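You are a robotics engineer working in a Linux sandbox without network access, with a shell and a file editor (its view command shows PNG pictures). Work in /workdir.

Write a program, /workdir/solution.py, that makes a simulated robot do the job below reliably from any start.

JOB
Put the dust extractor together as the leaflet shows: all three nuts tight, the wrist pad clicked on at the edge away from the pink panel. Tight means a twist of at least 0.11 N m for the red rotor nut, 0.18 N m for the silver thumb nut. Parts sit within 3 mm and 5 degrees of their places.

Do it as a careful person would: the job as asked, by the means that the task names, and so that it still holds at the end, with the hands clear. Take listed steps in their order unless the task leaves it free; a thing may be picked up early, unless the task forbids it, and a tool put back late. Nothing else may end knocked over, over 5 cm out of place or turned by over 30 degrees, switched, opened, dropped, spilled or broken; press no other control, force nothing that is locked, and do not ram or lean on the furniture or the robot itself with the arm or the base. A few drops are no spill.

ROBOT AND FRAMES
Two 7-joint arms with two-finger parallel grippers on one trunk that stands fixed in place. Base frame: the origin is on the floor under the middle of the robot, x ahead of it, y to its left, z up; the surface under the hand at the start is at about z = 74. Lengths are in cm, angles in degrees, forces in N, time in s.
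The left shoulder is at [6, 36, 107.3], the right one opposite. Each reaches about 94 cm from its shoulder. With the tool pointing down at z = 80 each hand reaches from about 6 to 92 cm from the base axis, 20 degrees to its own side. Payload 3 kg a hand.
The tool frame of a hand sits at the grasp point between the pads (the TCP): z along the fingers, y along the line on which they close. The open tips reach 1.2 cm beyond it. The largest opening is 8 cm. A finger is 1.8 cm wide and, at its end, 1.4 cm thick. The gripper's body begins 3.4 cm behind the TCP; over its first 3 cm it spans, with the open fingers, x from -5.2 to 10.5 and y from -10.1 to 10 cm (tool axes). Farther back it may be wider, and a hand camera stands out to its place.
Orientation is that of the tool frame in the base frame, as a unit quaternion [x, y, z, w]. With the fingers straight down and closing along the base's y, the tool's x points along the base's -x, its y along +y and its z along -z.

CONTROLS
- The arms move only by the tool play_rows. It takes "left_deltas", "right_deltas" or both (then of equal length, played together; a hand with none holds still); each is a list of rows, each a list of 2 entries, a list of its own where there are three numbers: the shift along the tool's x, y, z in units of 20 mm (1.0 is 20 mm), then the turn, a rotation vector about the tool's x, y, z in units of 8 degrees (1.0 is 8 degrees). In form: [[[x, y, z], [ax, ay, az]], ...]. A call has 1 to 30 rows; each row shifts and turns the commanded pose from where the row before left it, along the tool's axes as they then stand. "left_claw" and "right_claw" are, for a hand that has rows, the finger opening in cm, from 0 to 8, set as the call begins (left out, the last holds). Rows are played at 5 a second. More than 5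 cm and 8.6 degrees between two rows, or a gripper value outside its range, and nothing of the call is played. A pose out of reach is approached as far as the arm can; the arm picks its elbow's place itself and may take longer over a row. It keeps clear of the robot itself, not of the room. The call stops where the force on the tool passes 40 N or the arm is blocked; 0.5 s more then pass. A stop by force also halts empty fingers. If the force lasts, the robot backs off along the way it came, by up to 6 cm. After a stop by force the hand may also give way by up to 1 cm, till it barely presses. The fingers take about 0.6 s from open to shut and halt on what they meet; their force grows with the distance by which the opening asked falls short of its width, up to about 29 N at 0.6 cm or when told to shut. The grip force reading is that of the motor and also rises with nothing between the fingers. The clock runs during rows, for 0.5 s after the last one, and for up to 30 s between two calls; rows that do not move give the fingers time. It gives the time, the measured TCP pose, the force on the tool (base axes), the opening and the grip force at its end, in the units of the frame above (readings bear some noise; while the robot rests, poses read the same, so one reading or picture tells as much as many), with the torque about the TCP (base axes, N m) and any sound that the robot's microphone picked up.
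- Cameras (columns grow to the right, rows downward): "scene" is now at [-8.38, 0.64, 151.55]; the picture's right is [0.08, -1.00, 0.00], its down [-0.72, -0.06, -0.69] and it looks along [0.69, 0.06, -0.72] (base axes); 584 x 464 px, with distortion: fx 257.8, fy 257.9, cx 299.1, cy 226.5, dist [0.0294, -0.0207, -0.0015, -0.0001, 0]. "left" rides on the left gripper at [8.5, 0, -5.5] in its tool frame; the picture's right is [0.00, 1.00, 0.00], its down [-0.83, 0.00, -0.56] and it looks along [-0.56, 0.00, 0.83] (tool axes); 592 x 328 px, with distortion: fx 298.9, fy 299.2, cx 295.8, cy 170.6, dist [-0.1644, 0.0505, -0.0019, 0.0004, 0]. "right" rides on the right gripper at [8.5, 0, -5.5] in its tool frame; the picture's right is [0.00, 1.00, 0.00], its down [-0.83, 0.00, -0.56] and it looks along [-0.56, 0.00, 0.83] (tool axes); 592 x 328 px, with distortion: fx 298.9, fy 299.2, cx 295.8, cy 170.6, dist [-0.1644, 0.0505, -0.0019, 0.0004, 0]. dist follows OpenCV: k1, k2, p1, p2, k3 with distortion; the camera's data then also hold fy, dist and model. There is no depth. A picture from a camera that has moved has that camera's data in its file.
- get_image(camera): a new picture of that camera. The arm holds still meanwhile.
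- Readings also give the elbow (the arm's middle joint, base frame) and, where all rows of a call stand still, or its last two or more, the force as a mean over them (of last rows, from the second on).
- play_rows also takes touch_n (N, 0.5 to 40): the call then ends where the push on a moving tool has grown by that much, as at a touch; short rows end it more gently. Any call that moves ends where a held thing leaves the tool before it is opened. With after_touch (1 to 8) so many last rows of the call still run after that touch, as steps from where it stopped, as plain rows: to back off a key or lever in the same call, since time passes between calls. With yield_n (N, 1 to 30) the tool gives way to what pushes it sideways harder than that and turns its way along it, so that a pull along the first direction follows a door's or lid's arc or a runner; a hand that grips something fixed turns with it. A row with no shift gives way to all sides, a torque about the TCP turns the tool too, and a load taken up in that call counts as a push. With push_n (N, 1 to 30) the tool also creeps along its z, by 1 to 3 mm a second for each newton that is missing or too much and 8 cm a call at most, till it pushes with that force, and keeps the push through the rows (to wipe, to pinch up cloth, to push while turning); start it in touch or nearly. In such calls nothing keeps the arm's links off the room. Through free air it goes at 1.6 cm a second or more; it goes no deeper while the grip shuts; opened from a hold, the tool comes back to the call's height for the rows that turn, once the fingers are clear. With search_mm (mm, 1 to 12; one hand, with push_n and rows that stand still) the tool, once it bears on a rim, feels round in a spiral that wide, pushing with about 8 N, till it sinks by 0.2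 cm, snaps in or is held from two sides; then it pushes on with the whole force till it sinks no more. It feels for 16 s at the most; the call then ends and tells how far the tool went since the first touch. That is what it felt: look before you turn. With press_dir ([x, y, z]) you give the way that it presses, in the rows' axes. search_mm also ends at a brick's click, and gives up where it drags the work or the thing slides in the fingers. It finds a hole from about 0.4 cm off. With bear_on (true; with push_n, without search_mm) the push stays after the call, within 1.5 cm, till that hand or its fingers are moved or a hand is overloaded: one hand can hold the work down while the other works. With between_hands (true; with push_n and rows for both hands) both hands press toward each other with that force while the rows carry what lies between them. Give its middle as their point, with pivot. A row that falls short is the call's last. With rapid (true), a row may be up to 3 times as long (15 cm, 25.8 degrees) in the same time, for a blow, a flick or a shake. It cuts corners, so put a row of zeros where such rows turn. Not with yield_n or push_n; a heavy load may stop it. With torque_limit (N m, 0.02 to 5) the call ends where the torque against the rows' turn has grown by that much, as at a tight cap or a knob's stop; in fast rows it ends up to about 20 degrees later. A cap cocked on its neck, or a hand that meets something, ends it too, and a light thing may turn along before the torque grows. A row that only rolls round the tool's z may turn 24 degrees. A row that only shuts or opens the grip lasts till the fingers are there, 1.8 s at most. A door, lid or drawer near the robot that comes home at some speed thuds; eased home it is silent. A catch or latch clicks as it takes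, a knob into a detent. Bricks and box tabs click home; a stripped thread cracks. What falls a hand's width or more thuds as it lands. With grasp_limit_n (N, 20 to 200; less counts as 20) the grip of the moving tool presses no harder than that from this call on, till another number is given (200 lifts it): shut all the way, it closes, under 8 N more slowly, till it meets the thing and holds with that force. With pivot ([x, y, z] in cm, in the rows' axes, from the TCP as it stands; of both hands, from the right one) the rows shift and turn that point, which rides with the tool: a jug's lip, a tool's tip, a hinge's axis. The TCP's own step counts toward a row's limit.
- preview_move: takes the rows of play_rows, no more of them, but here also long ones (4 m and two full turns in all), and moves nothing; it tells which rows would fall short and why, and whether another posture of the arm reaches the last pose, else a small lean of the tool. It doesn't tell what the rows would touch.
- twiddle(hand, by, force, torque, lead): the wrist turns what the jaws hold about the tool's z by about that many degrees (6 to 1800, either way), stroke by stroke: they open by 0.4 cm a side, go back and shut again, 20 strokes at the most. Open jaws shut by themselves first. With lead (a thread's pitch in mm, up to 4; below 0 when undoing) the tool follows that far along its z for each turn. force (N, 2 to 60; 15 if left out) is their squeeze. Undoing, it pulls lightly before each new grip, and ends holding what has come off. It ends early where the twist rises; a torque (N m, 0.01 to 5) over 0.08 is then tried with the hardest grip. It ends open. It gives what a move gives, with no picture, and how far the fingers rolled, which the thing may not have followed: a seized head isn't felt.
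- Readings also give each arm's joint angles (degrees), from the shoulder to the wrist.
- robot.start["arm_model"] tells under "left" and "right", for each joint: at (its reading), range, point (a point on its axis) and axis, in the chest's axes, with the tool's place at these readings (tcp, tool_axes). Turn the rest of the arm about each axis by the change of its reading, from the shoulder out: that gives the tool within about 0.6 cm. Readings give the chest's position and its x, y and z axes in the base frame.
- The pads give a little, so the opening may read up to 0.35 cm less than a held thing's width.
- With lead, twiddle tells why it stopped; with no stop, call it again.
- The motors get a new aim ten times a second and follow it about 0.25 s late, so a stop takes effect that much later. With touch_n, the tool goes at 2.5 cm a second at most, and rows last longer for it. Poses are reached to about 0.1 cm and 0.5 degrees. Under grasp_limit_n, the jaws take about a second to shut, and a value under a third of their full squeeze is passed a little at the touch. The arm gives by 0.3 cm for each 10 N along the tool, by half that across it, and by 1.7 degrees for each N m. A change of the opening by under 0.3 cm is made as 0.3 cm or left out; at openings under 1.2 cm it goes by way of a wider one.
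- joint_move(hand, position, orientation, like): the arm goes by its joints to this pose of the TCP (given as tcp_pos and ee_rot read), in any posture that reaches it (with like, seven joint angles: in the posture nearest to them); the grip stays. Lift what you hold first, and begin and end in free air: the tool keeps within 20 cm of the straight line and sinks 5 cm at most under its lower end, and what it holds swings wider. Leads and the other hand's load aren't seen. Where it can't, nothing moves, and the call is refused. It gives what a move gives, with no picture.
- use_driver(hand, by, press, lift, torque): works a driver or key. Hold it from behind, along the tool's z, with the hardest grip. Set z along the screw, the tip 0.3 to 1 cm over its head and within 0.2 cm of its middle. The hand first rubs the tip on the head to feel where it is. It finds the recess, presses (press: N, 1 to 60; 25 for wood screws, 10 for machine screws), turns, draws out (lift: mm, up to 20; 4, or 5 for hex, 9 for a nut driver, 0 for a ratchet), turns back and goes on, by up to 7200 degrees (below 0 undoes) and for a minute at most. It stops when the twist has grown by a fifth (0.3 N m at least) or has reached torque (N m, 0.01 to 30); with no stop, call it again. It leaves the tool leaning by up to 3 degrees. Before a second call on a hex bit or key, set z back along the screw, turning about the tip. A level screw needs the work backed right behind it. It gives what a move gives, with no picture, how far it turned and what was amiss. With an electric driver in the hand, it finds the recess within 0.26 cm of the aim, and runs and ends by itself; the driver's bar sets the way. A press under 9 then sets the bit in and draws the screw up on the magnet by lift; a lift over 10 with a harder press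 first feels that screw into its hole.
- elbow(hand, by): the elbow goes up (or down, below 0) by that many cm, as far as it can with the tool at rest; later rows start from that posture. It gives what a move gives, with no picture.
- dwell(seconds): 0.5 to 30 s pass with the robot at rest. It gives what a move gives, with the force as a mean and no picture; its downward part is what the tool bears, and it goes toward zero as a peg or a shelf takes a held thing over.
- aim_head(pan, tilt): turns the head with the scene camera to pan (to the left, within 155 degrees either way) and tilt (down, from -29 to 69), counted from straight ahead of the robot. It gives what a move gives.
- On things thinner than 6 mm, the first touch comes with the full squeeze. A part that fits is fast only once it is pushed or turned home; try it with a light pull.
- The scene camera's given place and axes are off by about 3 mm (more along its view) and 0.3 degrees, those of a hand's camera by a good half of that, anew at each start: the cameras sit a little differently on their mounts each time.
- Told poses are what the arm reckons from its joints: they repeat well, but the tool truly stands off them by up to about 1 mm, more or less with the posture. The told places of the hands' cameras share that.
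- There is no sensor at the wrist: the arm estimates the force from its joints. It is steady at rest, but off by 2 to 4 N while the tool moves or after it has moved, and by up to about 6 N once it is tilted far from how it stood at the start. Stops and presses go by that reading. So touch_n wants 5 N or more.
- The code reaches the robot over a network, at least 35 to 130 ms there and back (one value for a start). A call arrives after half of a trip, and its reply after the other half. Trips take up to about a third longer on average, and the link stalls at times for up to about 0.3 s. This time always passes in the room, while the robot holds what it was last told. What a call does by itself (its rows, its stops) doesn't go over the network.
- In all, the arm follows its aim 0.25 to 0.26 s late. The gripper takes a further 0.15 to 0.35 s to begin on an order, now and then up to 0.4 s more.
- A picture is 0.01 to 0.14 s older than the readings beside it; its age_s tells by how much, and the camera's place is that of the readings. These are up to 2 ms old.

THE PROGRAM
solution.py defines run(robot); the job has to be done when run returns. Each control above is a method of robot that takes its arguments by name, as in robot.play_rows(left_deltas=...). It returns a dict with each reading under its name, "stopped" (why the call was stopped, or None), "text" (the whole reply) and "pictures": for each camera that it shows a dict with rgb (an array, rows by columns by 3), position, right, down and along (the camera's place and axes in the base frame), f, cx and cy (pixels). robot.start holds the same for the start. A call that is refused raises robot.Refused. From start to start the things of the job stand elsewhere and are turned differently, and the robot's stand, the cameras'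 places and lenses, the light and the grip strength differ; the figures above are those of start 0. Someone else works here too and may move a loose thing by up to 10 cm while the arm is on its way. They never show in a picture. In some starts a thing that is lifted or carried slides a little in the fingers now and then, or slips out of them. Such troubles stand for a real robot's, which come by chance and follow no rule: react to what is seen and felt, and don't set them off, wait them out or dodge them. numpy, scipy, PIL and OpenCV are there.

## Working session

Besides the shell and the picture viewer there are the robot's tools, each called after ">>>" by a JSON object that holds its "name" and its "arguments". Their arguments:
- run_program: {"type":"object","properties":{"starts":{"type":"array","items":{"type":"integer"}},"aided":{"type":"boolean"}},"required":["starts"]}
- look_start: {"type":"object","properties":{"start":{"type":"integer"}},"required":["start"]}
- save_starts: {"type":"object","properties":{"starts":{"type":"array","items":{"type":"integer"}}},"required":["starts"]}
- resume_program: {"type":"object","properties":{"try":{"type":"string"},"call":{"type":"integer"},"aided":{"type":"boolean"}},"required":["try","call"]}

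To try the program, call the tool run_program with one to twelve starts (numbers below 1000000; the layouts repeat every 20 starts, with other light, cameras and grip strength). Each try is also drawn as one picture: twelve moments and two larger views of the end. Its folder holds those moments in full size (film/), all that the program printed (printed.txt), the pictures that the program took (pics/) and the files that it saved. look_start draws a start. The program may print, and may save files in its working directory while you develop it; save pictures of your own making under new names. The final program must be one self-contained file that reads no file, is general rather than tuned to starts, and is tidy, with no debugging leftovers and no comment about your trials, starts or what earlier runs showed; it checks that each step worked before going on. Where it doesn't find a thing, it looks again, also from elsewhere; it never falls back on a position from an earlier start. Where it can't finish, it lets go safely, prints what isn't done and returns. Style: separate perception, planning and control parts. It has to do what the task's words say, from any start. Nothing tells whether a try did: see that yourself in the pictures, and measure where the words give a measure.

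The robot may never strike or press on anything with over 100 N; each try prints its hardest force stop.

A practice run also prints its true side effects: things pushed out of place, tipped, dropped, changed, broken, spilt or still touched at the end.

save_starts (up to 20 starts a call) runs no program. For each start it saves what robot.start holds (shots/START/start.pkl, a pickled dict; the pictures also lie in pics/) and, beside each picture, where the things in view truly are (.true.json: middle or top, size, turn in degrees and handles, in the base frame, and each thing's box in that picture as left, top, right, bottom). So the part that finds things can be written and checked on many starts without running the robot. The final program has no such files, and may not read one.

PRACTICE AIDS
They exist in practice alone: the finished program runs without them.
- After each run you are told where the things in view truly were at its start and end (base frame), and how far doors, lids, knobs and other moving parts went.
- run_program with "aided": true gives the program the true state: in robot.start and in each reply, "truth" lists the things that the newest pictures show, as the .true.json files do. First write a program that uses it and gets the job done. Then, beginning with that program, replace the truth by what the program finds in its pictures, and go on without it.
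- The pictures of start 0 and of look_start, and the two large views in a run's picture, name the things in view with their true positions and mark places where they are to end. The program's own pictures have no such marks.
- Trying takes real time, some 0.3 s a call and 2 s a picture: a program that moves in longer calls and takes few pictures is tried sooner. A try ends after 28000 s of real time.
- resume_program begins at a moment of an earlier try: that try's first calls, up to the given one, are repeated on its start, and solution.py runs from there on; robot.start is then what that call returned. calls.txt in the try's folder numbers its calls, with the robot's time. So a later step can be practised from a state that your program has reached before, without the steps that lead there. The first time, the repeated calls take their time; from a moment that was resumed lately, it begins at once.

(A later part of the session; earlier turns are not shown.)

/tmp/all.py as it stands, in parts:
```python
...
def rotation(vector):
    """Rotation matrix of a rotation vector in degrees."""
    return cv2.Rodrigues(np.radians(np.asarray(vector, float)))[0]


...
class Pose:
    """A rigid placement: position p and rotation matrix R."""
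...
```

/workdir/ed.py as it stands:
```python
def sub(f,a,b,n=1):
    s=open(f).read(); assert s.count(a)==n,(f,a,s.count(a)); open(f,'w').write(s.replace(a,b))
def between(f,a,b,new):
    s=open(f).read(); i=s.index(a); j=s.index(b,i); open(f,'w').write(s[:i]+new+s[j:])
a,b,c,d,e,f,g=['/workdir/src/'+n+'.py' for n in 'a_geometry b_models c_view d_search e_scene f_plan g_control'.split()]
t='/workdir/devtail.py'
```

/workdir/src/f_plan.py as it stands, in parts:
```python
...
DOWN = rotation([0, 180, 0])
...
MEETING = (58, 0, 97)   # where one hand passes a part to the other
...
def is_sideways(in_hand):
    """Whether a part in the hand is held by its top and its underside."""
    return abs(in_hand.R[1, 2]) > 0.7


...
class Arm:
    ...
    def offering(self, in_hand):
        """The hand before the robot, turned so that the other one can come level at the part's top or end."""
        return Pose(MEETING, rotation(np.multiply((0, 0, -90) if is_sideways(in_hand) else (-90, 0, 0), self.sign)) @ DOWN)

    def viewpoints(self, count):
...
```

```bash
cd /workdir && sed -n '56,200p' runs/043_start125/log.txt | grep -v "shot\|find " | cut -c1-190
```

```text
 471.6       c32 r 9 {'claw': 7.0} p [66.18, -18.83, 91.42] h-74.3 F [-3.2, -1.0, 0.9] Mz -0.04 w 7.0 0.1 j7 80.4 ey -25.59 
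 471.6   located (66.73 -20.36 76.39 y-179.0 t88.6) T[66.8 -21.5 74.8 y1 t90]
 471.6    best_grasp (66.73 -20.36 76.39 y-179.0 t88.6) T[66.8 -21.5 74.8 y1 t90] heading 1 lean 0 open 4.7 drawback 0 crowd 0 strain 12 
 477.6       c34 r 10 {'claw': 4.7} p [66.79, -21.51, 91.41] h1.0 F [-0.2, 0.8, -0.3] Mz -0.2 w 4.7 0.1 j7 7.3 ey -28.6 
 479.2       c35 r 5  p [66.79, -21.54, 82.26] h0.9 F [-0.9, -2.9, -0.6] Mz 0.03 w 4.7 0.0 j7 5.6 ey -27.21 
 479.2    best_grasp (66.72 -20.36 76.38 y-179.0 t88.0) T[66.8 -21.5 74.8 y1 t90] heading 1 lean 0 open 4.7 drawback 0 crowd 0 strain 12 
 480.4       c37 r 2 {'claw': 4.7} p [66.79, -21.54, 82.28] h0.9 F [-0.9, -2.8, -0.6] Mz 0.03 w 4.7 0.1 j7 5.6 ey -27.19 
 485.1       c38 r 20 {'touch_n': 6.0} p [66.79, -21.5, 76.79] h0.9 F [-1.6, -0.6, 0.9] Mz 0.11 w 4.7 0.1 j7 4.7 ey -26.61 
 486.8       c39 r 1 {'claw': 0} p [66.78, -21.5, 76.8] h0.9 F [-2.1, -2.2, 0.9] Mz 0.02 w 2.24 39.1 j7 4.7 ey -26.59 
 488.4       c40 r 5  p [66.77, -21.53, 78.33] h0.9 F [-1.1, -1.1, -2.9] Mz 0.02 w 2.24 39.6 j7 5.0 ey -26.81 
 491.3       c41 r 11  p [66.73, -21.57, 97.01] h0.9 F [-1.1, -0.7, -1.6] Mz -0.1 w 2.24 39.3 j7 8.9 ey -29.8 
 494.1       c42 r 11  p [57.9, 0.01, 96.97] h0.3 F [-0.6, 0.8, -3.3] Mz -0.17 w 2.24 39.2 j7 32.0 ey -24.31 
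 497.2       c43 r 12  p [57.87, -0.02, 96.97] h90.1 F [-0.2, -0.5, 0.6] Mz 0.0 w 2.24 39.3 j7 -53.9 ey -26.0 
 497.2         off aim [-0.13 -0.02 -0.03]
 500.3       c44 l 12  p [57.94, 14.43, 96.73] h-1.9 F [0.4, -1.6, -3.1] Mz -0.05 w 7.98 0.1 j7 -61.0 ey 33.1 
 501.5       c45 l 3 {'claw': 4.7} p [57.83, 9.8, 96.56] h-1.9 F [0.6, -1.1, -3.8] Mz -0.16 w 4.68 0.0 j7 -60.8 ey 31.2 
 506.1       c46 l 20 {'touch_n': 6.0} p [57.89, 4.34, 96.61] h-1.9 F [0.0, -2.1, -2.9] Mz -0.08 w 4.68 0.1 j7 -60.4 ey 29.5 
 507.9       c47 l 1 {'claw': 0} p [57.89, 4.35, 96.59] h-1.9 F [-0.1, -2.4, -2.8] Mz -0.05 w 3.16 39.0 j7 -60.4 ey 29.48 
 508.9       c48 r 1 {'claw': 3.74} p [57.88, -0.03, 96.97] h90.1 F [-1.0, -2.1, 1.5] Mz -0.22 w 3.75 0.0 j7 -54.0 ey -26.0 
 510.7       c49 r 6  p [57.92, -0.04, 105.0] h90.2 F [1.1, 1.5, -0.7] Mz -0.1 w 3.75 0.1 j7 -54.3 ey -27.19 
 513.8       c50 r 12  p [52.03, -36.02, 100.11] h0.2 F [-0.3, -0.5, 0.2] Mz -0.03 w 3.75 0.0 j7 1.3 ey -37.0 
 516.8       c51 l 12  p [58.06, -0.06, 96.99] h-2.1 F [0.7, -0.6, -1.1] Mz 0.17 w 3.16 38.8 j7 25.3 ey 22.0 
 516.8 ## wrist pad: it had toppled and is laid right first
 516.8 > let_go call 51
 516.8    laying [63.8 25.7 80.7] lean 60 part (63.19 30.04 79.54 y-82.1 t150.0) crowd 5 strain 72 
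 521.8       c52 l 18  p [63.76, 25.61, 96.92] h-81.9 F [-1.5, -0.7, -0.4] Mz 0.08 w 3.14 38.8 j7 -48.6 ey 20.9 
 524.3       c53 l 9  p [63.76, 25.72, 82.76] h-82.3 F [-1.9, -0.1, -0.6] Mz 0.01 w 3.14 38.4 j7 -42.1 ey 18.41 
 527.3       c54 l 13 {'touch_n': 6.0} p [63.8, 25.65, 80.55] h-82.3 F [-2.2, -0.9, -0.6] Mz 0.01 w 3.14 38.8 j7 -41.4 ey 18.1 ['stopped in row 12 (left hand): the force on the tool changed 
 528.3       c55 l 1 {'claw': 4.640000000000001} p [63.79, 25.65, 80.55] h-82.0 F [-2.5, -0.1, -0.3] Mz 0.06 w 4.65 0.1 j7 -40.8 ey 18.09 
 530.3       c56 l 7  p [63.74, 25.69, 92.01] h-82.0 F [-1.0, -0.2, -0.3] Mz 0.08 w 4.65 0.0 j7 -45.6 ey 20.11 
 530.3 > make_room wrist pad call 56
 530.3    slide_plan None 1.8s
 538.0       c57 l 26 {'claw': 7.0} p [62.08, 26.98, 92.11] h60.8 F [-0.4, 0.2, -2.1] Mz 0.05 w 6.94 0.1 j7 57.0 ey 27.01 
 540.8       c59 l 10 {'claw': 7.0} p [60.51, 29.76, 92.12] h-6.7 F [-0.2, -0.7, -1.0] Mz 0.0 w 6.94 0.0 j7 -7.7 ey 30.51 
 543.5       c61 l 10 {'claw': 7.0} p [62.62, 32.14, 92.11] h-74.2 F [-1.6, -0.8, -1.0] Mz 0.11 w 6.94 0.1 j7 -76.6 ey 31.71 
 552.7       c63 l 4 {'claw': 7.0} p [63.57, 32.16, 90.78] h-93.8 F [-0.5, 0.0, -3.2] Mz 0.1 w 6.94 0.0 j7 -96.0 ey 31.79 
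 555.3       c65 l 9 {'claw': 7.0} p [60.95, 30.81, 90.83] h-30.1 F [-0.7, 0.3, -2.6] Mz 0.21 w 6.94 0.1 j7 -33.3 ey 30.39 
 557.4       c67 l 7 {'claw': 7.0} p [60.7, 28.57, 90.77] h17.4 F [-2.2, 0.3, -1.9] Mz 0.14 w 6.94 0.1 j7 13.6 ey 28.5 
 560.0       c69 l 9 {'claw': 7.0} p [62.94, 26.72, 90.85] h80.8 F [-0.6, 0.0, -1.6] Mz 0.12 w 6.94 0.1 j7 72.6 ey 24.58 
 560.0   located (63.23 29.40 77.04 y-45.7 t179.1) T[63.3 29.4 74.8 y-82 t180]
 560.0    slide_plan None 1.8s
 560.0    best_grasp (63.23 29.40 77.04 y-45.7 t179.1) T[63.3 29.4 74.8 y-82 t180] heading -82 lean 0 open 4.7 drawback 0 crowd 0 strain 76 
 573.5       c71 l 21 {'claw': 4.7} p [63.18, 29.44, 90.8] h-82.5 F [-0.4, -0.4, -1.8] Mz 0.11 w 4.76 0.1 j7 -81.8 ey 31.11 
 575.1       c72 l 5  p [63.17, 29.45, 81.72] h-82.5 F [-1.3, 1.0, -1.7] Mz 0.15 w 4.76 0.0 j7 -86.8 ey 29.4 
 575.1    best_grasp (63.24 29.39 77.03 y-96.2 t178.1) T[63.3 29.4 74.8 y-82 t180] heading -82 lean 0 open 4.7 drawback 0 crowd 0 strain 75 
 576.4       c74 l 2 {'claw': 4.7} p [63.16, 29.37, 81.72] h-82.4 F [0.5, 0.2, -0.9] Mz 0.09 w 4.76 0.0 j7 -86.0 ey 29.21 
 581.0       c75 l 20 {'touch_n': 6.0} p [63.2, 29.39, 76.23] h-81.8 F [-1.3, -1.0, -0.9] Mz 0.25 w 4.76 0.1 j7 -87.2 ey 28.71 
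 582.3       c76 l 1 {'claw': 0} p [63.19, 29.39, 76.23] h-81.8 F [-1.4, -1.0, -0.8] Mz 0.25 w 3.11 39.3 j7 -87.3 ey 28.81 
 583.7       c77 l 4  p [63.2, 29.42, 77.72] h-81.9 F [-1.5, -1.3, -2.8] Mz 0.05 w 3.11 39.2 j7 -86.7 ey 28.89 
 586.5       c78 l 11  p [63.19, 29.44, 97.0] h-81.9 F [-0.9, -0.2, -2.2] Mz 0.14 w 3.11 39.0 j7 -79.2 ey 32.29 
 589.8       c79 l 13  p [58.09, 0.03, 96.99] h0.2 F [-1.7, 1.0, -1.8] Mz 0.05 w 3.11 38.4 j7 28.9 ey 22.61 
 593.0       c80 l 12  p [58.16, 0.04, 96.99] h0.2 F [1.1, -1.4, -3.1] Mz -0.21 w 3.11 39.3 j7 -57.5 ey 29.11 
 593.0         off aim [ 0.16  0.04 -0.01]
 596.1       c81 r 12  p [55.47, -10.64, 97.4] h0.2 F [-2.7, -4.8, -4.2] Mz -0.4 w 3.75 0.1 j7 -58.7 ey -32.59 
 596.1         off aim [-0.12  0.02  0.1 ]
 597.3       c82 r 3 {'claw': 4.7} p [55.5, -6.19, 97.22] h0.2 F [-1.5, -4.0, -2.5] Mz -0.2 w 4.76 0.1 j7 -58.6 ey -31.2 
 601.9       c83 r 20 {'touch_n': 6.0} p [55.46, -0.65, 97.01] h0.6 F [-1.2, -4.9, -0.5] Mz -0.28 w 4.76 0.2 j7 -58.9 ey -29.4 
 603.2       c84 r 1 {'claw': 0} p [55.46, -0.66, 97.01] h0.6 F [-1.3, -5.0, -0.6] Mz -0.28 w 3.14 39.2 j7 -58.9 ey -29.4 
 604.4       c85 l 1 {'claw': 4.609999999999999} p [58.13, 0.01, 96.99] h0.0 F [1.1, -2.1, -3.5] Mz -0.19 w 4.62 0.1 j7 -57.4 ey 29.11 
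 606.2       c86 l 6  p [58.08, 8.03, 96.95] h0.2 F [-0.1, -2.4, -3.1] Mz 0.02 w 4.62 0.0 j7 -58.0 ey 31.9 
 609.3       c87 l 12  p [51.79, 35.93, 100.09] h0.3 F [-1.9, -0.1, -1.4] Mz 0.28 w 4.62 0.0 j7 2.1 ey 36.89 
 609.3         off aim [-0.21 -0.07  0.09]
 612.3       c88 r 12  p [57.91, 0.06, 97.0] h0.3 F [-0.5, 0.1, -2.4] Mz -0.21 w 3.14 38.7 j7 28.9 ey -22.8 
 612.3 ## wrist pad: it had toppled and is laid right first
 612.3 > let_go call 88
 612.3    laying [ 67.9 -15.9  76.3] lean 0 part (70.52 -15.92 74.80 y0.3 t0.0) crowd 0 strain 18 
 614.9       c89 r 9  p [67.99, -15.95, 97.02] h0.3 F [-2.9, 0.4, -0.9] Mz -0.14 w 3.14 39.6 j7 10.5 ey -26.11 
 617.7       c90 r 11  p [67.97, -15.85, 78.29] h0.3 F [-1.3, -1.3, -0.6] Mz -0.06 w 3.14 38.7 j7 5.7 ey -22.6 
 620.5       c91 r 13 {'touch_n': 6.0} p [68.06, -15.86, 76.5] h0.3 F [1.0, -2.6, -1.1] Mz -0.11 w 3.14 39.2 j7 5.3 ey -22.39 ['stopped in row 11 (right hand): the force on the tool changed 
 621.5       c92 r 1 {'claw': 4.640000000000001} p [67.93, -15.86, 76.52] h0.3 F [1.7, -2.1, -1.3] Mz -0.1 w 4.65 0.1 j7 5.3 ey -22.41 
 623.9       c93 r 9  p [67.95, -15.89, 91.98] h0.3 F [-1.7, -0.3, -2.3] Mz -0.07 w 4.65 0.0 j7 9.5 ey -25.22 
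 623.9 > make_room wrist pad call 93
 623.9    slide_plan None 1.8s
 627.4       c94 r 5 {'claw': 7.0} p [68.13, -14.52, 90.0] h-25.8 F [-0.4, -2.6, -1.0] Mz -0.14 w 6.94 0.1 j7 34.6 ey -23.39 
 630.6       c96 r 12 {'claw': 7.0} p [69.36, -18.35, 90.07] h60.8 F [-1.8, -1.2, 0.0] Mz -0.15 w 6.94 0.0 j7 -49.4 ey -27.89 
 630.6   located (70.58 -15.86 74.81 y-0.1 t0.0) T[70.6 -15.9 74.8 y0 t0]
 630.6    best_grasp (70.58 -15.86 74.81 y-0.1 t0.0) T[70.6 -15.9 74.8 y0 t0] heading -0 lean 0 open 4.7 drawback 0 crowd 0 strain 17 
 633.5       c98 r 9 {'claw': 4.7} p [70.56, -15.77, 90.03] h0.1 F [-2.9, -1.2, 0.6] Mz -0.01 w 4.76 0.1 j7 8.3 ey -24.29 
 635.0       c99 r 4  p [70.63, -15.86, 81.76] h0.2 F [-0.4, -1.6, -2.1] Mz -0.01 w 4.76 0.0 j7 6.8 ey -23.3 
 635.0    best_grasp (70.58 -15.85 74.82 y-0.1 t0.0) T[70.6 -15.9 74.8 y0 t0] heading -0 lean 0 open 4.7 drawback 0 crowd 0 strain 17 
 636.2       c101 r 2 {'claw': 4.7} p [70.62, -15.85, 81.79] h0.2 F [-0.4, -1.6, -2.0] Mz -0.01 w 4.76 0.1 j7 6.8 ey -23.3 
 640.8       c102 r 20 {'touch_n': 6.0} p [70.61, -15.87, 76.33] h-0.2 F [-2.0, -1.0, 0.0] Mz 0.0 w 4.76 0.1 j7 6.6 ey -22.81 
 642.5       c103 r 1 {'claw': 0} p [70.6, -15.88, 76.32] h-0.2 F [-1.8, -1.0, 0.0] Mz 0.0 w 3.14 39.3 j7 6.6 ey -22.81 
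 644.0       c104 r 4  p [70.58, -15.81, 77.79] h-0.2 F [-1.2, -0.4, -2.9] Mz -0.12 w 3.14 39.3 j7 6.9 ey -22.91 
 645.6       c105 r 5  p [70.58, -15.85, 86.25] h-0.2 F [0.6, -3.2, -1.2] Mz -0.15 w 3.14 38.3 j7 7.8 ey -23.71 
 648.7       c106 r 12  p [64.31, 5.72, 86.29] h89.0 F [-1.2, -1.0, -1.9] Mz -0.1 w 3.14 39.1 j7 -53.2 ey -20.1 
 648.7    track_held wrist pad (64.25 5.67 84.92 y88.8 t0.2) 0.74 d[ 0.05  0.06 -0.13] T[64.4 5.6 84.8 y89 t0] 
 648.7    track_level grille (59.02 5.81 81.41 y-90.5 t0.0) 0.74 moved 0.06 T[59.2 5.7 81.4 y-90 t0] 
 649.9       c108 r 2  p [64.27, 5.8, 84.58] h89.5 F [-1.3, -1.0, -0.7] Mz -0.05 w 3.14 38.9 j7 -54.2 ey -19.5 
 652.0       c109 r 11 {'touch_n': 6.0} p [64.3, 5.81, 83.35] h89.5 F [-1.7, -0.3, 0.7] Mz -0.07 w 3.14 39.1 j7 -54.2 ey -19.3 ['stopped in row 7 (right hand): the force on the tool changed 
 652.0   inserted at (64.24 5.76 81.98 y89.3 t0.2)
 653.7       c110 r 5 {'push_n': 24} p [64.32, 5.8, 83.22] h89.5 F [-9.0, -6.6, 22.7] Mz 0.02 w 3.14 39.1 j7 -54.2 ey -19.31 ['heard: snap']
 655.7       c111 r 1 {'claw': 4.7} p [64.33, 5.79, 83.21] h89.5 F [-2.6, -0.1, 0.1] Mz -0.01 w 4.76 0.0 j7 -54.1 ey -19.31 
 657.4       c112 r 5  p [64.29, 5.8, 88.78] h89.5 F [-2.0, -0.6, -2.8] Mz -0.25 w 4.76 0.0 j7 -53.9 ey -20.3 
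 658.4       c113 r 2  p [64.26, 5.79, 89.96] h90.0 F [-1.3, -1.5, -1.8] Mz -0.12 w 4.76 0.0 j7 -54.7 ey -20.6 
 660.6       c114 r 8 {'claw': 6.0} p [61.62, 5.81, 91.99] h37.0 F [-0.7, -2.5, -2.4] Mz -0.11 w 5.94 0.1 j7 -3.2 ey -19.6 
 660.6    track_level grille (59.08 5.81 81.41 y-90.5 t0.0) 0.64 moved 0.06 T[59.2 5.7 81.4 y-90 t0] 
 660.6    judge wrist pad sup 0.80 col 1.00 [-0.05 -0.04  0.18] tilt 1.5
 660.6   seated True T[64.4 5.7 81.7 y90 t0] T[59.2 5.7 74.0 y-90 t0]
```

View /workdir/runs/043_start125/film.png

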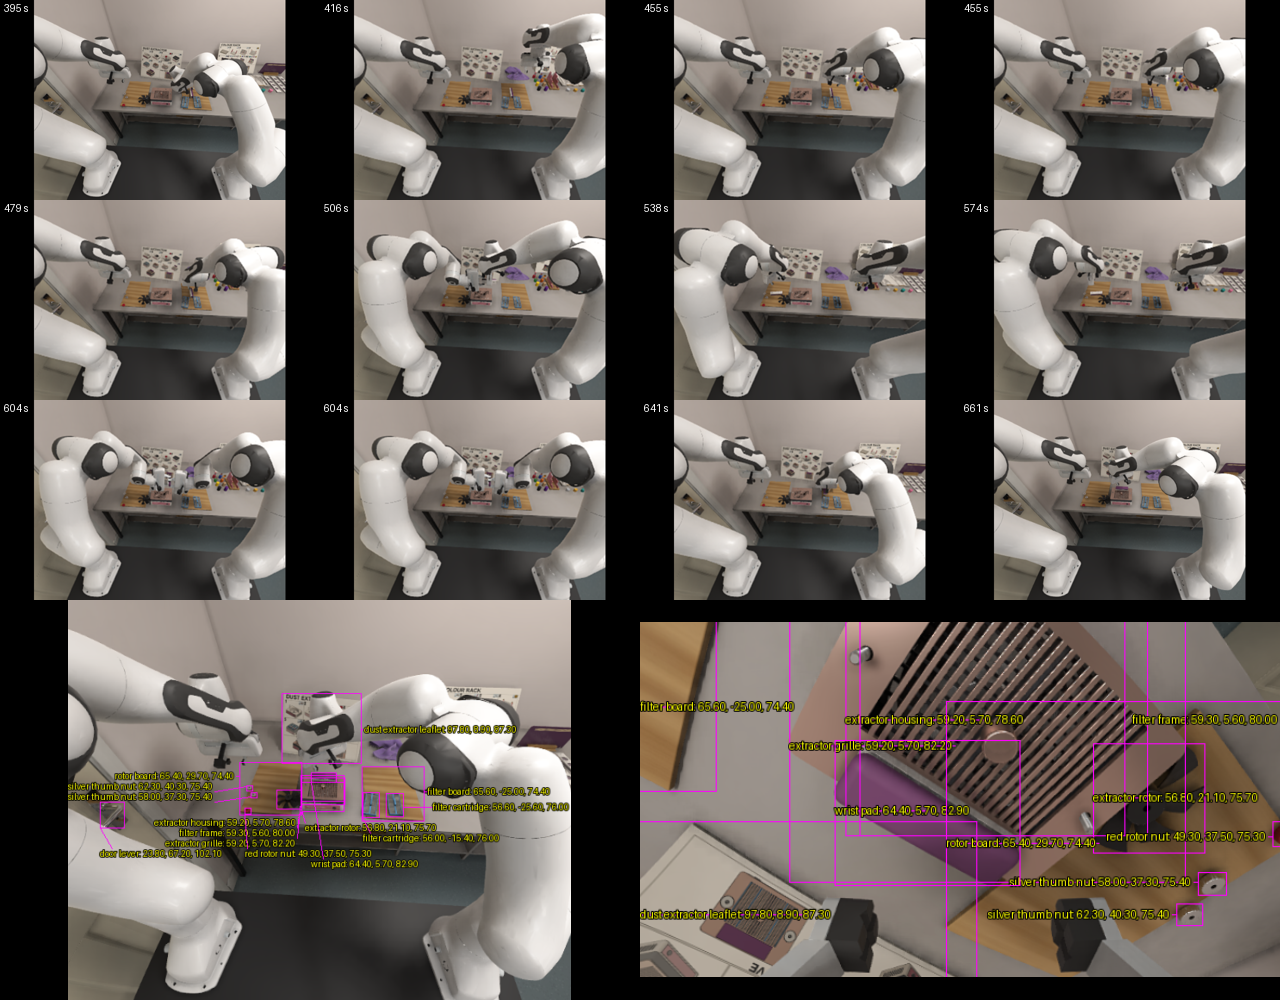

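```bash
cd /workdir && python3 - <<'EOF'
from ed import *
sub(f,'''        return Pose(MEETING, rotation(np.multiply((0, 0, -90) if is_sideways(in_hand) else (-90, 0, 0), self.sign)) @ DOWN)
''','''        turn = -90 * self.sign
        return Pose(MEETING, rotation([0, 0, turn] if is_sideways(in_hand) else [turn, 0, 0]) @ DOWN)
''')
EOF
./mk; awk 'length>120{print FILENAME": "FNR}' src/*.py; cat S
```

```text
#!/bin/bash
# S run : brief summary
for d in runs/$1_start*; do python3 - $d <<'P'
import sys,re
L=open(sys.argv[1]+'/log.txt').read().split('\n')
f=[float(m[1]) for l in L for m in [re.search(r' find \D+ (\d\.\d\d)',l)] if m]
tw=[float(m[1]) for l in L for m in [re.search(r'twist (\S+)',l)] if m]
ey=[float(m[1]) for l in L if re.search(r' c\d+ l ',l) for m in [re.search(r' ey (\S+)',l)] if m]
ag=[float(m[1]) for l in L for m in [re.search(r'judge .* sup (\S+)',l)] if m]
tr=[float(m[1]) for l in L for m in [re.search(r'track_\w+ .*\) (\d\.\d\d) ',l)] if m]
print(sys.argv[1][5:],'find<',sorted(f)[:3],'tw',[t for t in tw if t>0.08],'ey',max(ey),'judge<',sorted(ag)[:2],'track<',sorted(tr)[:2],'surveys',sum('> survey' in l for l in L),'locates',sum('located' in l for l in L),'shots',sum('shot' in l for l in L))
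P
done
```

>>> {"name": "run_program", "arguments": {"starts": [400,401,402,403,404,405,406,407,408,409], "aided": true}}

```text
start 400: the program ran to its end; ended at 772 s after 437 calls; force stops 0; side effects: none; picture: runs/044_start400/film.png
truly, at the start (base frame, cm): extractor housing middle [73.3, 4.3, 78.6], turned -1.0 degrees; extractor rotor middle [52.2, 28.0, 75.7], turned 28.0 degrees; filter frame middle [73.2, 34.7, 76.2], turned -92.0 degrees; filter cartridge middle [55.7, -10.0, 76.0], turned -179.0 degrees; filter cartridge middle [56.6, -20.6, 76.0], turned -90.0 degrees; extractor grille middle [76.7, -19.7, 75.6], turned -113.0 degrees; red rotor nut middle [49.6, 40.6, 75.3], turned 105.0 degrees; silver thumb nut middle [57.9, 42.7, 75.4], turned -92.0 degrees; silver thumb nut middle [63.1, 45.8, 75.4], turned 10.0 degrees; wrist pad middle [56.6, -28.8, 75.9], turned 0.0 degrees; rotor board middle [65.2, 34.9, 74.4], turned -92.0 degrees; filter board middle [65.6, -20.0, 74.4], turned -90.0 degrees; door lever middle [23.8, 72.2, 102.1], turned to -0.0 degrees (shut 0.0, open 40.0)
truly, at the end (base frame, cm): extractor housing middle [67.5, 5.1, 78.6], turned -3.0 degrees; filter frame middle [67.6, 5.1, 80.0], turned 177.0 degrees; filter cartridge middle [64.3, 5.2, 80.1], turned 177.0 degrees; filter cartridge middle [70.8, 4.8, 80.1], turned -3.0 degrees; extractor grille middle [67.5, 5.1, 82.2], turned -3.0 degrees; silver thumb nut middle [75.1, 4.7, 82.3], turned -157.0 degrees; silver thumb nut middle [59.9, 5.6, 82.3], turned -67.0 degrees; wrist pad middle [67.8, 10.3, 82.9], turned -3.0 degrees; rotor board middle [65.2, 34.9, 74.4], turned -92.0 degrees; filter board middle [65.6, -20.0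, 74.4], turned -90.0 degrees; black powder jar middle [74.6, -44.0, 76.1], turned -90.0 degrees; purple powder jar middle [74.6, -50.5, 76.1], turned -90.0 degrees; yellow powder jar middle [81.1, -44.0, 76.1], turned -90.0 degrees; beige powder jar middle [81.1, -50.5, 76.1], turned -90.0 degrees; green lacquer bottle middle [87.6, -44.0, 77.4], turned -90.0 degrees
truly, parts that move: door lever turns from 0 (shut) to 40 (open) degrees: -0 at the start, -0 to -0 on the way, -0 at the end
The extractor is assembled.

start 401: the program ran to its end; ended at 760 s after 448 calls; force stops 0; side effects: none; picture: runs/044_start401/film.png
truly, at the start (base frame, cm): extractor housing middle [64.1, 0.0, 78.6], turned -9.0 degrees; extractor rotor middle [56.1, 16.6, 75.7], turned 91.0 degrees; filter frame middle [73.9, 24.2, 76.2], turned -87.0 degrees; filter cartridge middle [55.8, -21.1, 76.0], turned -87.0 degrees; filter cartridge middle [56.3, -29.9, 76.0], turned -87.0 degrees; extractor grille middle [73.6, -23.5, 75.6], turned -90.0 degrees; red rotor nut middle [50.1, 32.8, 75.3], turned -54.0 degrees; silver thumb nut middle [58.1, 30.9, 75.4], turned -87.0 degrees; silver thumb nut middle [63.6, 31.2, 75.4], turned -87.0 degrees; wrist pad middle [60.6, -39.5, 75.9], turned -105.0 degrees; rotor board middle [65.9, 23.8, 74.4], turned -87.0 degrees; filter board middle [65.2, -28.8, 74.4], turned -87.0 degrees; door lever middle [23.8, 62.2, 102.1], turned to -0.0 degrees (shut 0.0, open 40.0); black powder jar middle [74.6, -54.0, 76.1], turned -90.0 degrees
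truly, at the end (base frame, cm): extractor housing middle [63.5, 0.3, 78.6], turned -11.0 degrees; filter frame middle [63.5, 0.3, 80.0], turned 169.0 degrees; filter cartridge middle [60.2, 0.9, 80.1], turned -11.0 degrees; filter cartridge middle [66.8, -0.4, 80.1], turned -11.0 degrees; extractor grille middle [63.6, 0.4, 82.2], turned -11.0 degrees; silver thumb nut middle [56.1, 1.8, 82.3], turned -147.0 degrees; silver thumb nut middle [71.0, -1.2, 82.3], turned -145.0 degrees; wrist pad middle [64.6, 5.5, 82.9], turned 168.0 degrees; filter board middle [65.2, -28.8, 74.4], turned -87.0 degrees; rotor board middle [65.9, 23.8, 74.4], turned -87.0 degrees; black powder jar middle [74.6, -54.0, 76.1], turned -90.0 degrees; door lever middle [23.8, 62.2, 102.1], turned to -0.0 degrees (shut 0.0, open 40.0); purple powder jar middle [74.6, -60.5, 76.1], turned -90.0 degrees; yellow powder jar middle [81.1, -54.0, 76.1], turned -90.0 degrees; beige powder jar middle [81.1, -60.5, 76.1], turned -90.0 degrees
truly, parts that move: door lever turns from 0 (shut) to 40 (open) degrees: -0 at the start, -0 to -0 on the way, -0 at the end
rotor: it has moved
The extractor is assembled.

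start 402: the program ran to its end; ended at 788 s after 460 calls; force stops 0; side effects: none; picture: runs/044_start402/film.png
truly, at the start (base frame, cm): extractor housing middle [71.2, -8.0, 78.6], turned -90.0 degrees; extractor rotor middle [56.9, 15.7, 75.7], turned -11.0 degrees; filter frame middle [78.0, 16.8, 76.2], turned 2.0 degrees; filter cartridge middle [61.5, -24.7, 76.0], turned -92.0 degrees; filter cartridge middle [61.2, -33.5, 76.0], turned -92.0 degrees; extractor grille middle [80.3, -37.1, 75.6], turned -11.0 degrees; red rotor nut middle [57.6, 27.5, 75.3], turned -90.0 degrees; silver thumb nut middle [63.1, 27.5, 75.4], turned -90.0 degrees; silver thumb nut middle [68.7, 29.0, 75.4], turned 40.0 degrees; wrist pad middle [60.9, -41.7, 75.9], turned -2.0 degrees; filter board middle [70.2, -33.2, 74.4], turned -92.0 degrees; door lever middle [28.8, 57.2, 102.1], turned to -0.0 degrees (shut 0.0, open 40.0); rotor board middle [70.6, 20.0, 74.4], turned -90.0 degrees
truly, at the end (base frame, cm): extractor housing middle [66.3, -4.0, 78.6], turned -91.0 degrees; filter frame middle [66.2, -3.9, 80.0], turned 89.0 degrees; filter cartridge middle [66.2, -0.7, 80.1], turned -91.0 degrees; filter cartridge middle [66.2, -7.2, 80.1], turned -91.0 degrees; extractor grille middle [66.3, -3.9, 82.2], turned -90.0 degrees; silver thumb nut middle [66.2, -11.6, 82.3], turned -156.0 degrees; silver thumb nut middle [66.3, 3.6, 82.3], turned -12.0 degrees; wrist pad middle [71.5, -4.0, 82.9], turned 90.0 degrees; filter board middle [70.2, -33.2, 74.4], turned -92.0 degrees; door lever middle [28.8, 57.2, 102.1], turned to -0.0 degrees (shut 0.0, open 40.0); rotor board middle [70.6, 20.0, 74.4], turned -90.0 degrees; black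 powder jar middle [79.6, -59.0, 76.1], turned -90.0 degrees
truly, parts that move: door lever turns from 0 (shut) to 40 (open) degrees: -0 at the start, -0 to -0 on the way, -0 at the end
The extractor is assembled.

start 403: the program ran to its end; ended at 1061 s after 581 calls; force stops 0; side effects: none; picture: runs/044_start403/film.png
truly, at the start (base frame, cm): extractor housing middle [62.9, -1.5, 78.6], turned 5.0 degrees; extractor rotor middle [46.6, 21.5, 75.7], turned -90.0 degrees; filter frame middle [63.6, 25.0, 76.2], turned -90.0 degrees; filter cartridge middle [46.5, -22.0, 76.0], turned -88.0 degrees; filter cartridge middle [46.7, -30.8, 76.0], turned -88.0 degrees; extractor grille middle [69.4, -32.1, 75.6], turned -93.0 degrees; red rotor nut middle [40.5, 32.2, 75.3], turned 123.0 degrees; silver thumb nut middle [48.1, 32.5, 75.4], turned -90.0 degrees; silver thumb nut middle [52.8, 36.6, 75.1], turned -32.0 degrees; wrist pad middle [46.9, -39.0, 75.9], turned 2.0 degrees; filter board middle [55.7, -29.9, 74.4], turned -88.0 degrees; rotor board middle [55.6, 25.0, 74.4], turned -90.0 degrees
truly, at the end (base frame, cm): extractor housing middle [56.8, -1.4, 78.6], turned 1.0 degrees; filter frame middle [56.9, -1.5, 80.0], turned -179.0 degrees; filter cartridge middle [53.6, -1.6, 80.1], turned 1.0 degrees; filter cartridge middle [60.2, -1.4, 80.1], turned 1.0 degrees; extractor grille middle [56.7, -1.4, 82.2], turned 1.0 degrees; silver thumb nut middle [64.4, -1.3, 82.3], turned 39.0 degrees; silver thumb nut middle [49.2, -1.6, 82.3], turned 156.0 degrees; wrist pad middle [56.7, 3.8, 82.9], turned 1.0 degrees; filter board middle [55.7, -29.9, 74.4], turned -88.0 degrees; rotor board middle [55.6,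 25.0, 74.4], turned -90.0 degrees; black powder jar middle [64.6, -54.0, 76.1], turned -90.0 degrees; yellow powder jar middle [71.1, -54.0, 76.1], turned -90.0 degrees; purple powder jar middle [64.6, -60.5, 76.1], turned -90.0 degrees; green lacquer bottle middle [77.6, -54.0, 77.4], turned -90.0 degrees; beige powder jar middle [71.1, -60.5, 76.1], turned -90.0 degrees; orange lacquer bottle middle [77.6, -60.5, 77.4], turned -90.0 degrees
frame: it sits askew in the fingers
frame: it has moved
silver nut: the left hand was stopped: stopped in row 4 (left hand): the held thing left the tool; the commanded pose is now the measured one
silver nut: it had toppled and is laid right first
silver nut: the right hand was stopped: stopped in row 5 (right hand): the held thing left the tool; the commanded pose is now the measured one
silver nut: it leans and is laid flat first
While clearing the hand: the left hand was stopped: stopped in row 4 (left hand): the held thing left the tool; the commanded pose is now the measured one
The extractor is assembled.

start 404: the program ran to its end; ended at 786 s after 449 calls; force stops 0; side effects: none; picture: runs/044_start404/film.png
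truly, at the start (base frame, cm): extractor housing middle [68.1, -9.6, 78.6], turned -136.0 degrees; extractor rotor middle [51.1, 10.1, 75.7], turned 177.0 degrees; filter frame middle [73.6, 20.0, 76.2], turned -90.0 degrees; filter cartridge middle [56.6, -26.8, 76.0], turned -90.0 degrees; filter cartridge middle [56.6, -35.6, 76.0], turned -90.0 degrees; extractor grille middle [77.0, -38.2, 75.6], turned 1.0 degrees; red rotor nut middle [50.4, 21.5, 75.3], turned -112.0 degrees; silver thumb nut middle [58.1, 27.5, 75.4], turned -90.0 degrees; silver thumb nut middle [63.6, 27.5, 75.4], turned -90.0 degrees; wrist pad middle [56.6, -43.8, 75.9], turned 0.0 degrees; filter board middle [65.6, -35.0, 74.4], turned -90.0 degrees; rotor board middle [65.6, 20.0, 74.4], turned -90.0 degrees; door lever middle [23.8, 57.2, 102.1], turned to -0.0 degrees (shut 0.0, open 40.0); dust extractor leaflet middle [99.0, 0.1, 87.3], turned -96.0 degrees
truly, at the end (base frame, cm): extractor housing middle [66.5, -9.1, 78.6], turned -140.0 degrees; filter frame middle [66.5, -9.1, 80.0], turned -140.0 degrees; filter cartridge middle [69.1, -6.9, 80.1], turned -139.0 degrees; filter cartridge middle [64.0, -11.2, 80.1], turned -140.0 degrees; extractor grille middle [66.6, -9.0, 82.2], turned -140.0 degrees; silver thumb nut middle [60.7, -14.0, 82.3], turned -148.0 degrees; silver thumb nut middle [72.3, -4.2, 82.3], turned -151.0 degrees; wrist pad middle [69.9, -13.0, 82.9], turned 40.0 degrees; filter board middle [65.6, -35.0, 74.4], turned -90.0 degrees; rotor board middle [65.6, 20.0, 74.4], turned -90.0 degrees; door lever middle [23.8, 57.2, 102.1], turned to -0.0 degrees (shut 0.0, open 40.0); black powder jar middle [74.6, -59.0, 76.1], turned -90.0 degrees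; yellow powder jar middle [81.1, -59.0, 76.1], turned -90.0 degrees; purple powder jar middle [74.6, -65.5, 76.1], turned -90.0 degrees
truly, parts that move: door lever turns from 0 (shut) to 40 (open) degrees: -0 at the start, -0 to -0 on the way, -0 at the end
The extractor is assembled.

start 405: the program ran to its end; ended at 783 s after 435 calls; force stops 0; side effects: none; picture: runs/044_start405/film.png
truly, at the start (base frame, cm): extractor housing middle [74.4, 2.5, 78.6], turned -93.0 degrees; extractor rotor middle [56.8, 21.0, 75.7], turned -150.0 degrees; filter frame middle [73.4, 29.6, 76.2], turned -91.0 degrees; filter cartridge middle [56.0, -15.4, 76.0], turned -100.0 degrees; filter cartridge middle [56.6, -25.6, 76.0], turned -90.0 degrees; extractor grille middle [73.6, -25.0, 75.6], turned -90.0 degrees; red rotor nut middle [49.3, 37.5, 75.3], turned -143.0 degrees; silver thumb nut middle [58.0, 37.2, 75.4], turned -91.0 degrees; silver thumb nut middle [62.3, 40.3, 75.4], turned -126.0 degrees; wrist pad middle [56.6, -33.8, 75.9], turned 0.0 degrees; filter board middle [65.6, -25.0, 74.4], turned -90.0 degrees; rotor board middle [65.4, 29.7, 74.4], turned -91.0 degrees; black powder jar middle [74.6, -49.0, 76.1], turned -90.0 degrees; yellow powder jar middle [81.1, -49.0, 76.1], turned -90.0 degrees; purple towel middle [100.1, -28.6, 76.1], its own corners [[107.0, -26.6, 74.3], [102.4, -18.3, 74.3], [91.8, -18.9, 76.6], [90.4, -43.6, 75.3]], 32% lying open; dust extractor leaflet middle [97.8, 8.8, 87.3], turned -99.0 degrees
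truly, at the end (base frame, cm): extractor housing middle [68.7, 0.8, 78.6], turned -97.0 degrees; filter frame middle [68.6, 0.8, 80.0], turned -97.0 degrees; filter cartridge middle [68.3, -2.5, 80.1], turned -97.0 degrees; filter cartridge middle [69.1, 4.0, 80.1], turned -97.0 degrees; extractor grille middle [68.7, 0.8, 82.2], turned -97.0 degrees; silver thumb nut middle [67.7, -6.7, 82.3], turned -161.0 degrees; silver thumb nut middle [69.6, 8.4, 82.3], turned 172.0 degrees; wrist pad middle [73.9, 0.2, 82.9], turned 83.0 degrees; rotor board middle [65.4, 29.7, 74.4], turned -91.0 degrees; filter board middle [65.6, -25.0, 74.4], turned -90.0 degrees; black powder jar middle [74.6, -49.0, 76.1], turned -90.0 degrees; purple powder jar middle [74.6, -55.5, 76.1], turned -90.0 degrees; yellow powder jar middle [81.1, -49.0, 76.1], turned -90.0 degrees; door lever middle [23.9, 67.2, 102.1], turned to -0.0 degrees (shut 0.0, open 40.0); beige powder jar middle [81.1, -55.5, 76.1], turned -90.0 degrees; green lacquer bottle middle [87.6, -49.0, 77.4], turned -90.0 degrees
truly, parts that move: door lever turns from 0 (shut) to 40 (open) degrees: -0 at the start, -0 to -0 on the way, -0 at the end
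The extractor is assembled.

start 406: the program ran to its end; ended at 858 s after 492 calls; force stops 0; side effects: none; picture: runs/044_start406/film.png
truly, at the start (base frame, cm): extractor housing middle [70.3, -8.9, 78.6], turned 92.0 degrees; extractor rotor middle [50.3, 13.5, 75.7], turned -136.0 degrees; filter frame middle [73.6, 20.0, 76.2], turned -90.0 degrees; filter cartridge middle [58.4, -27.4, 76.0], turned -88.0 degrees; filter cartridge middle [56.6, -35.6, 76.0], turned -90.0 degrees; extractor grille middle [73.6, -35.0, 75.6], turned -90.0 degrees; red rotor nut middle [49.3, 26.0, 75.3], turned 63.0 degrees; silver thumb nut middle [58.1, 27.5, 75.4], turned -90.0 degrees; silver thumb nut middle [63.6, 27.5, 75.4], turned -90.0 degrees; wrist pad middle [56.6, -43.8, 75.9], turned 0.0 degrees; filter board middle [65.6, -35.0, 74.4], turned -90.0 degrees; door lever middle [23.8, 57.2, 102.1], turned to -0.0 degrees (shut 0.0, open 40.0); rotor board middle [65.6, 20.0, 74.4], turned -90.0 degrees; dust extractor leaflet middle [93.6, 4.8, 87.3], turned -89.0 degrees
truly, at the end (base frame, cm): extractor housing middle [65.4, -5.2, 78.6], turned 89.0 degrees; filter frame middle [65.4, -5.2, 80.0], turned -91.0 degrees; filter cartridge middle [65.4, -8.4, 80.1], turned -91.0 degrees; filter cartridge middle [65.5, -1.9, 80.1], turned -91.0 degrees; extractor grille middle [65.5, -5.1, 82.2], turned 89.0 degrees; silver thumb nut middle [65.6, 2.4, 82.3], turned -142.0 degrees; silver thumb nut middle [65.2, -12.8, 82.3], turned -143.0 degrees; wrist pad middle [60.3, -5.0, 82.9], turned 89.0 degrees; filter board middle [65.6, -35.0, 74.4], turned -90.0 degrees; rotor board middle [65.6, 20.0, 74.4], turned -90.0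 degrees; door lever middle [23.8, 57.2, 102.1], turned to -0.0 degrees (shut 0.0, open 40.0); black powder jar middle [74.6, -59.0, 76.1], turned -90.0 degrees; yellow powder jar middle [81.1, -59.0, 76.1], turned -90.0 degrees; purple powder jar middle [74.6, -65.5, 76.1], turned -90.0 degrees
truly, parts that move: door lever turns from 0 (shut) to 40 (open) degrees: -0 at the start, -0 to -0 on the way, -0 at the end
cartridge: the right hand was stopped: stopped in row 5 (right hand): the held thing left the tool; the commanded pose is now the measured one
The extractor is assembled.

start 407: the program ran to its end; ended at 828 s after 461 calls; force stops 0; side effects: none; picture: runs/044_start407/film.png
truly, at the start (base frame, cm): extractor housing middle [68.0, -7.9, 78.6], turned -178.0 degrees; extractor rotor middle [57.6, 12.9, 75.7], turned 76.0 degrees; filter frame middle [73.3, 17.7, 76.2], turned -91.0 degrees; filter cartridge middle [56.3, -24.0, 76.0], turned 170.0 degrees; filter cartridge middle [56.8, -35.4, 76.0], turned -89.0 degrees; extractor grille middle [76.2, -38.5, 75.6], turned 3.0 degrees; red rotor nut middle [53.5, 29.6, 75.0], turned 10.0 degrees; silver thumb nut middle [57.9, 25.4, 75.4], turned -91.0 degrees; silver thumb nut middle [63.4, 25.3, 75.4], turned -91.0 degrees; wrist pad middle [57.0, -43.6, 75.9], turned 1.0 degrees; filter board middle [65.8, -34.7, 74.4], turned -89.0 degrees; rotor board middle [65.3, 17.8, 74.4], turned -91.0 degrees; door lever middle [23.9, 57.2, 102.1], turned to -0.0 degrees (shut 0.0, open 40.0)
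truly, at the end (base frame, cm): extractor housing middle [63.1, -5.8, 78.6], turned 179.0 degrees; filter frame middle [63.1, -5.8, 80.0], turned 179.0 degrees; filter cartridge middle [66.5, -5.9, 80.1], turned 179.0 degrees; filter cartridge middle [59.9, -5.8, 80.1], turned -1.0 degrees; extractor grille middle [63.1, -5.8, 82.2], turned 179.0 degrees; silver thumb nut middle [55.5, -5.6, 82.3], turned -159.0 degrees; silver thumb nut middle [70.7, -6.0, 82.3], turned -154.0 degrees; wrist pad middle [63.0, -11.0, 82.9], turned -1.0 degrees; filter board middle [65.8, -34.7, 74.4], turned -89.0 degrees; rotor board middle [65.3, 17.8, 74.4], turned -91.0 degrees; door lever middle [23.9, 57.2, 102.1], turned to -0.0 degrees (shut 0.0, open 40.0); black powder jar middle [74.6, -59.0, 76.1], turned -90.0 degrees; yellow powder jar middle [81.1, -59.0, 76.1], turned -90.0 degrees; purple powder jar middle [74.6, -65.5, 76.1], turned -90.0 degrees
truly, parts that move: door lever turns from 0 (shut) to 40 (open) degrees: -0 at the start, -0 to -0 on the way, -0 at the end
red nut: it leans and is laid flat first
The extractor is assembled.

start 408: the program ran to its end; ended at 890 s after 478 calls; force stops 0; side effects: none; picture: runs/044_start408/film.png
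truly, at the start (base frame, cm): extractor housing middle [52.2, 3.8, 78.6], turned -54.0 degrees; extractor rotor middle [37.7, 27.3, 75.7], turned 128.0 degrees; filter frame middle [58.3, 30.1, 76.2], turned -92.0 degrees; filter cartridge middle [42.2, -15.1, 76.0], turned -91.0 degrees; filter cartridge middle [42.5, -25.1, 76.0], turned -80.0 degrees; extractor grille middle [59.0, -23.6, 75.6], turned -91.0 degrees; red rotor nut middle [34.1, 42.1, 75.1], turned 144.0 degrees; silver thumb nut middle [43.0, 38.1, 75.4], turned -92.0 degrees; silver thumb nut middle [48.5, 37.9, 75.4], turned -92.0 degrees; wrist pad middle [41.8, -32.1, 75.9], turned -1.0 degrees; rotor board middle [50.3, 30.4, 74.4], turned -92.0 degrees; filter board middle [51.0, -23.4, 74.4], turned -91.0 degrees; dust extractor leaflet middle [84.8, 7.6, 87.3], turned -101.0 degrees
truly, at the end (base frame, cm): extractor housing middle [51.9, 3.9, 78.6], turned -57.0 degrees; filter frame middle [52.0, 3.9, 80.0], turned -57.0 degrees; filter cartridge middle [53.8, 1.1, 80.1], turned -56.0 degrees; filter cartridge middle [50.2, 6.7, 80.1], turned -56.0 degrees; extractor grille middle [52.0, 3.9, 82.2], turned -57.0 degrees; silver thumb nut middle [47.7, 10.3, 82.3], turned -165.0 degrees; silver thumb nut middle [56.1, -2.4, 82.3], turned -164.0 degrees; wrist pad middle [56.4, 6.7, 82.9], turned 123.0 degrees; rotor board middle [50.3, 30.4, 74.4], turned -92.0 degrees; black powder jar middle [59.6, -49.0, 76.1], turned -90.0 degrees; filter board middle [51.0, -23.4, 74.4], turned -91.0 degrees; yellow powder jar middle [66.1, -49.0, 76.1], turned -90.0 degrees; purple powder jar middle [59.6, -55.5, 76.1], turned -90.0 degrees; green lacquer bottle middle [72.6, -49.0, 77.4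], turned -90.0 degrees; beige powder jar middle [66.1, -55.5, 76.1], turned -90.0 degrees; orange lacquer bottle middle [72.6, -55.5, 77.4], turned -90.0 degrees
red nut: it leans and is laid flat first
The extractor is assembled.

start 409: the program ran to its end; ended at 826 s after 451 calls; force stops 0; side effects: none; picture: runs/044_start409/film.png
truly, at the start (base frame, cm): extractor housing middle [67.2, 2.6, 78.6], turned 90.0 degrees; extractor rotor middle [59.6, 24.7, 75.7], turned -2.0 degrees; filter frame middle [78.6, 30.0, 76.2], turned -90.0 degrees; filter cartridge middle [62.7, -15.7, 76.0], turned -91.0 degrees; filter cartridge middle [62.6, -24.5, 76.0], turned -91.0 degrees; extractor grille middle [81.9, -26.7, 75.6], turned 88.0 degrees; red rotor nut middle [55.5, 37.5, 75.3], turned 135.0 degrees; silver thumb nut middle [63.1, 37.5, 75.4], turned -90.0 degrees; silver thumb nut middle [68.6, 37.5, 75.4], turned -90.0 degrees; wrist pad middle [67.3, -34.4, 75.9], turned 45.0 degrees; door lever middle [28.9, 67.2, 102.1], turned to -0.0 degrees (shut 0.0, open 40.0); filter board middle [71.6, -24.1, 74.4], turned -91.0 degrees; rotor board middle [70.6, 30.0, 74.4], turned -90.0 degrees
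truly, at the end (base frame, cm): extractor housing middle [67.1, 5.1, 78.6], turned 88.0 degrees; filter frame middle [67.0, 5.2, 80.0], turned -92.0 degrees; filter cartridge middle [67.1, 8.5, 80.1], turned -91.0 degrees; filter cartridge middle [66.9, 1.8, 80.1], turned -92.0 degrees; extractor grille middle [67.0, 5.2, 82.2], turned 88.0 degrees; red rotor nut middle [67.1, 5.1, 77.9], turned 83.0 degrees; silver thumb nut middle [67.3, 12.7, 82.3], turned -145.0 degrees; silver thumb nut middle [66.9, -2.4, 82.3], turned -159.0 degrees; wrist pad middle [61.8, 5.3, 82.9], turned 88.0 degrees; rotor board middle [70.6, 30.0, 74.4], turned -90.0 degrees; filter board middle [71.6, -24.1, 74.4], turned -91.0 degrees; black powder jar middle [79.6, -49.0, 76.1], turned -90.0 degrees; door lever middle [28.9, 67.2, 102.1], turned to -0.0 degrees (shut 0.0, open 40.0); purple powder jar middle [79.6, -55.5, 76.1], turned -90.0 degrees; yellow powder jar middle [86.1, -49.0, 76.1], turned -90.0 degrees
truly, parts that move: door lever turns from 0 (shut) to 40 (open) degrees: -0 at the start, -0 to -0 on the way, -0 at the end
grille: the right hand was stopped: stopped in row 5 (right hand): the held thing left the tool; the commanded pose is now the measured one
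The extractor is assembled.
```

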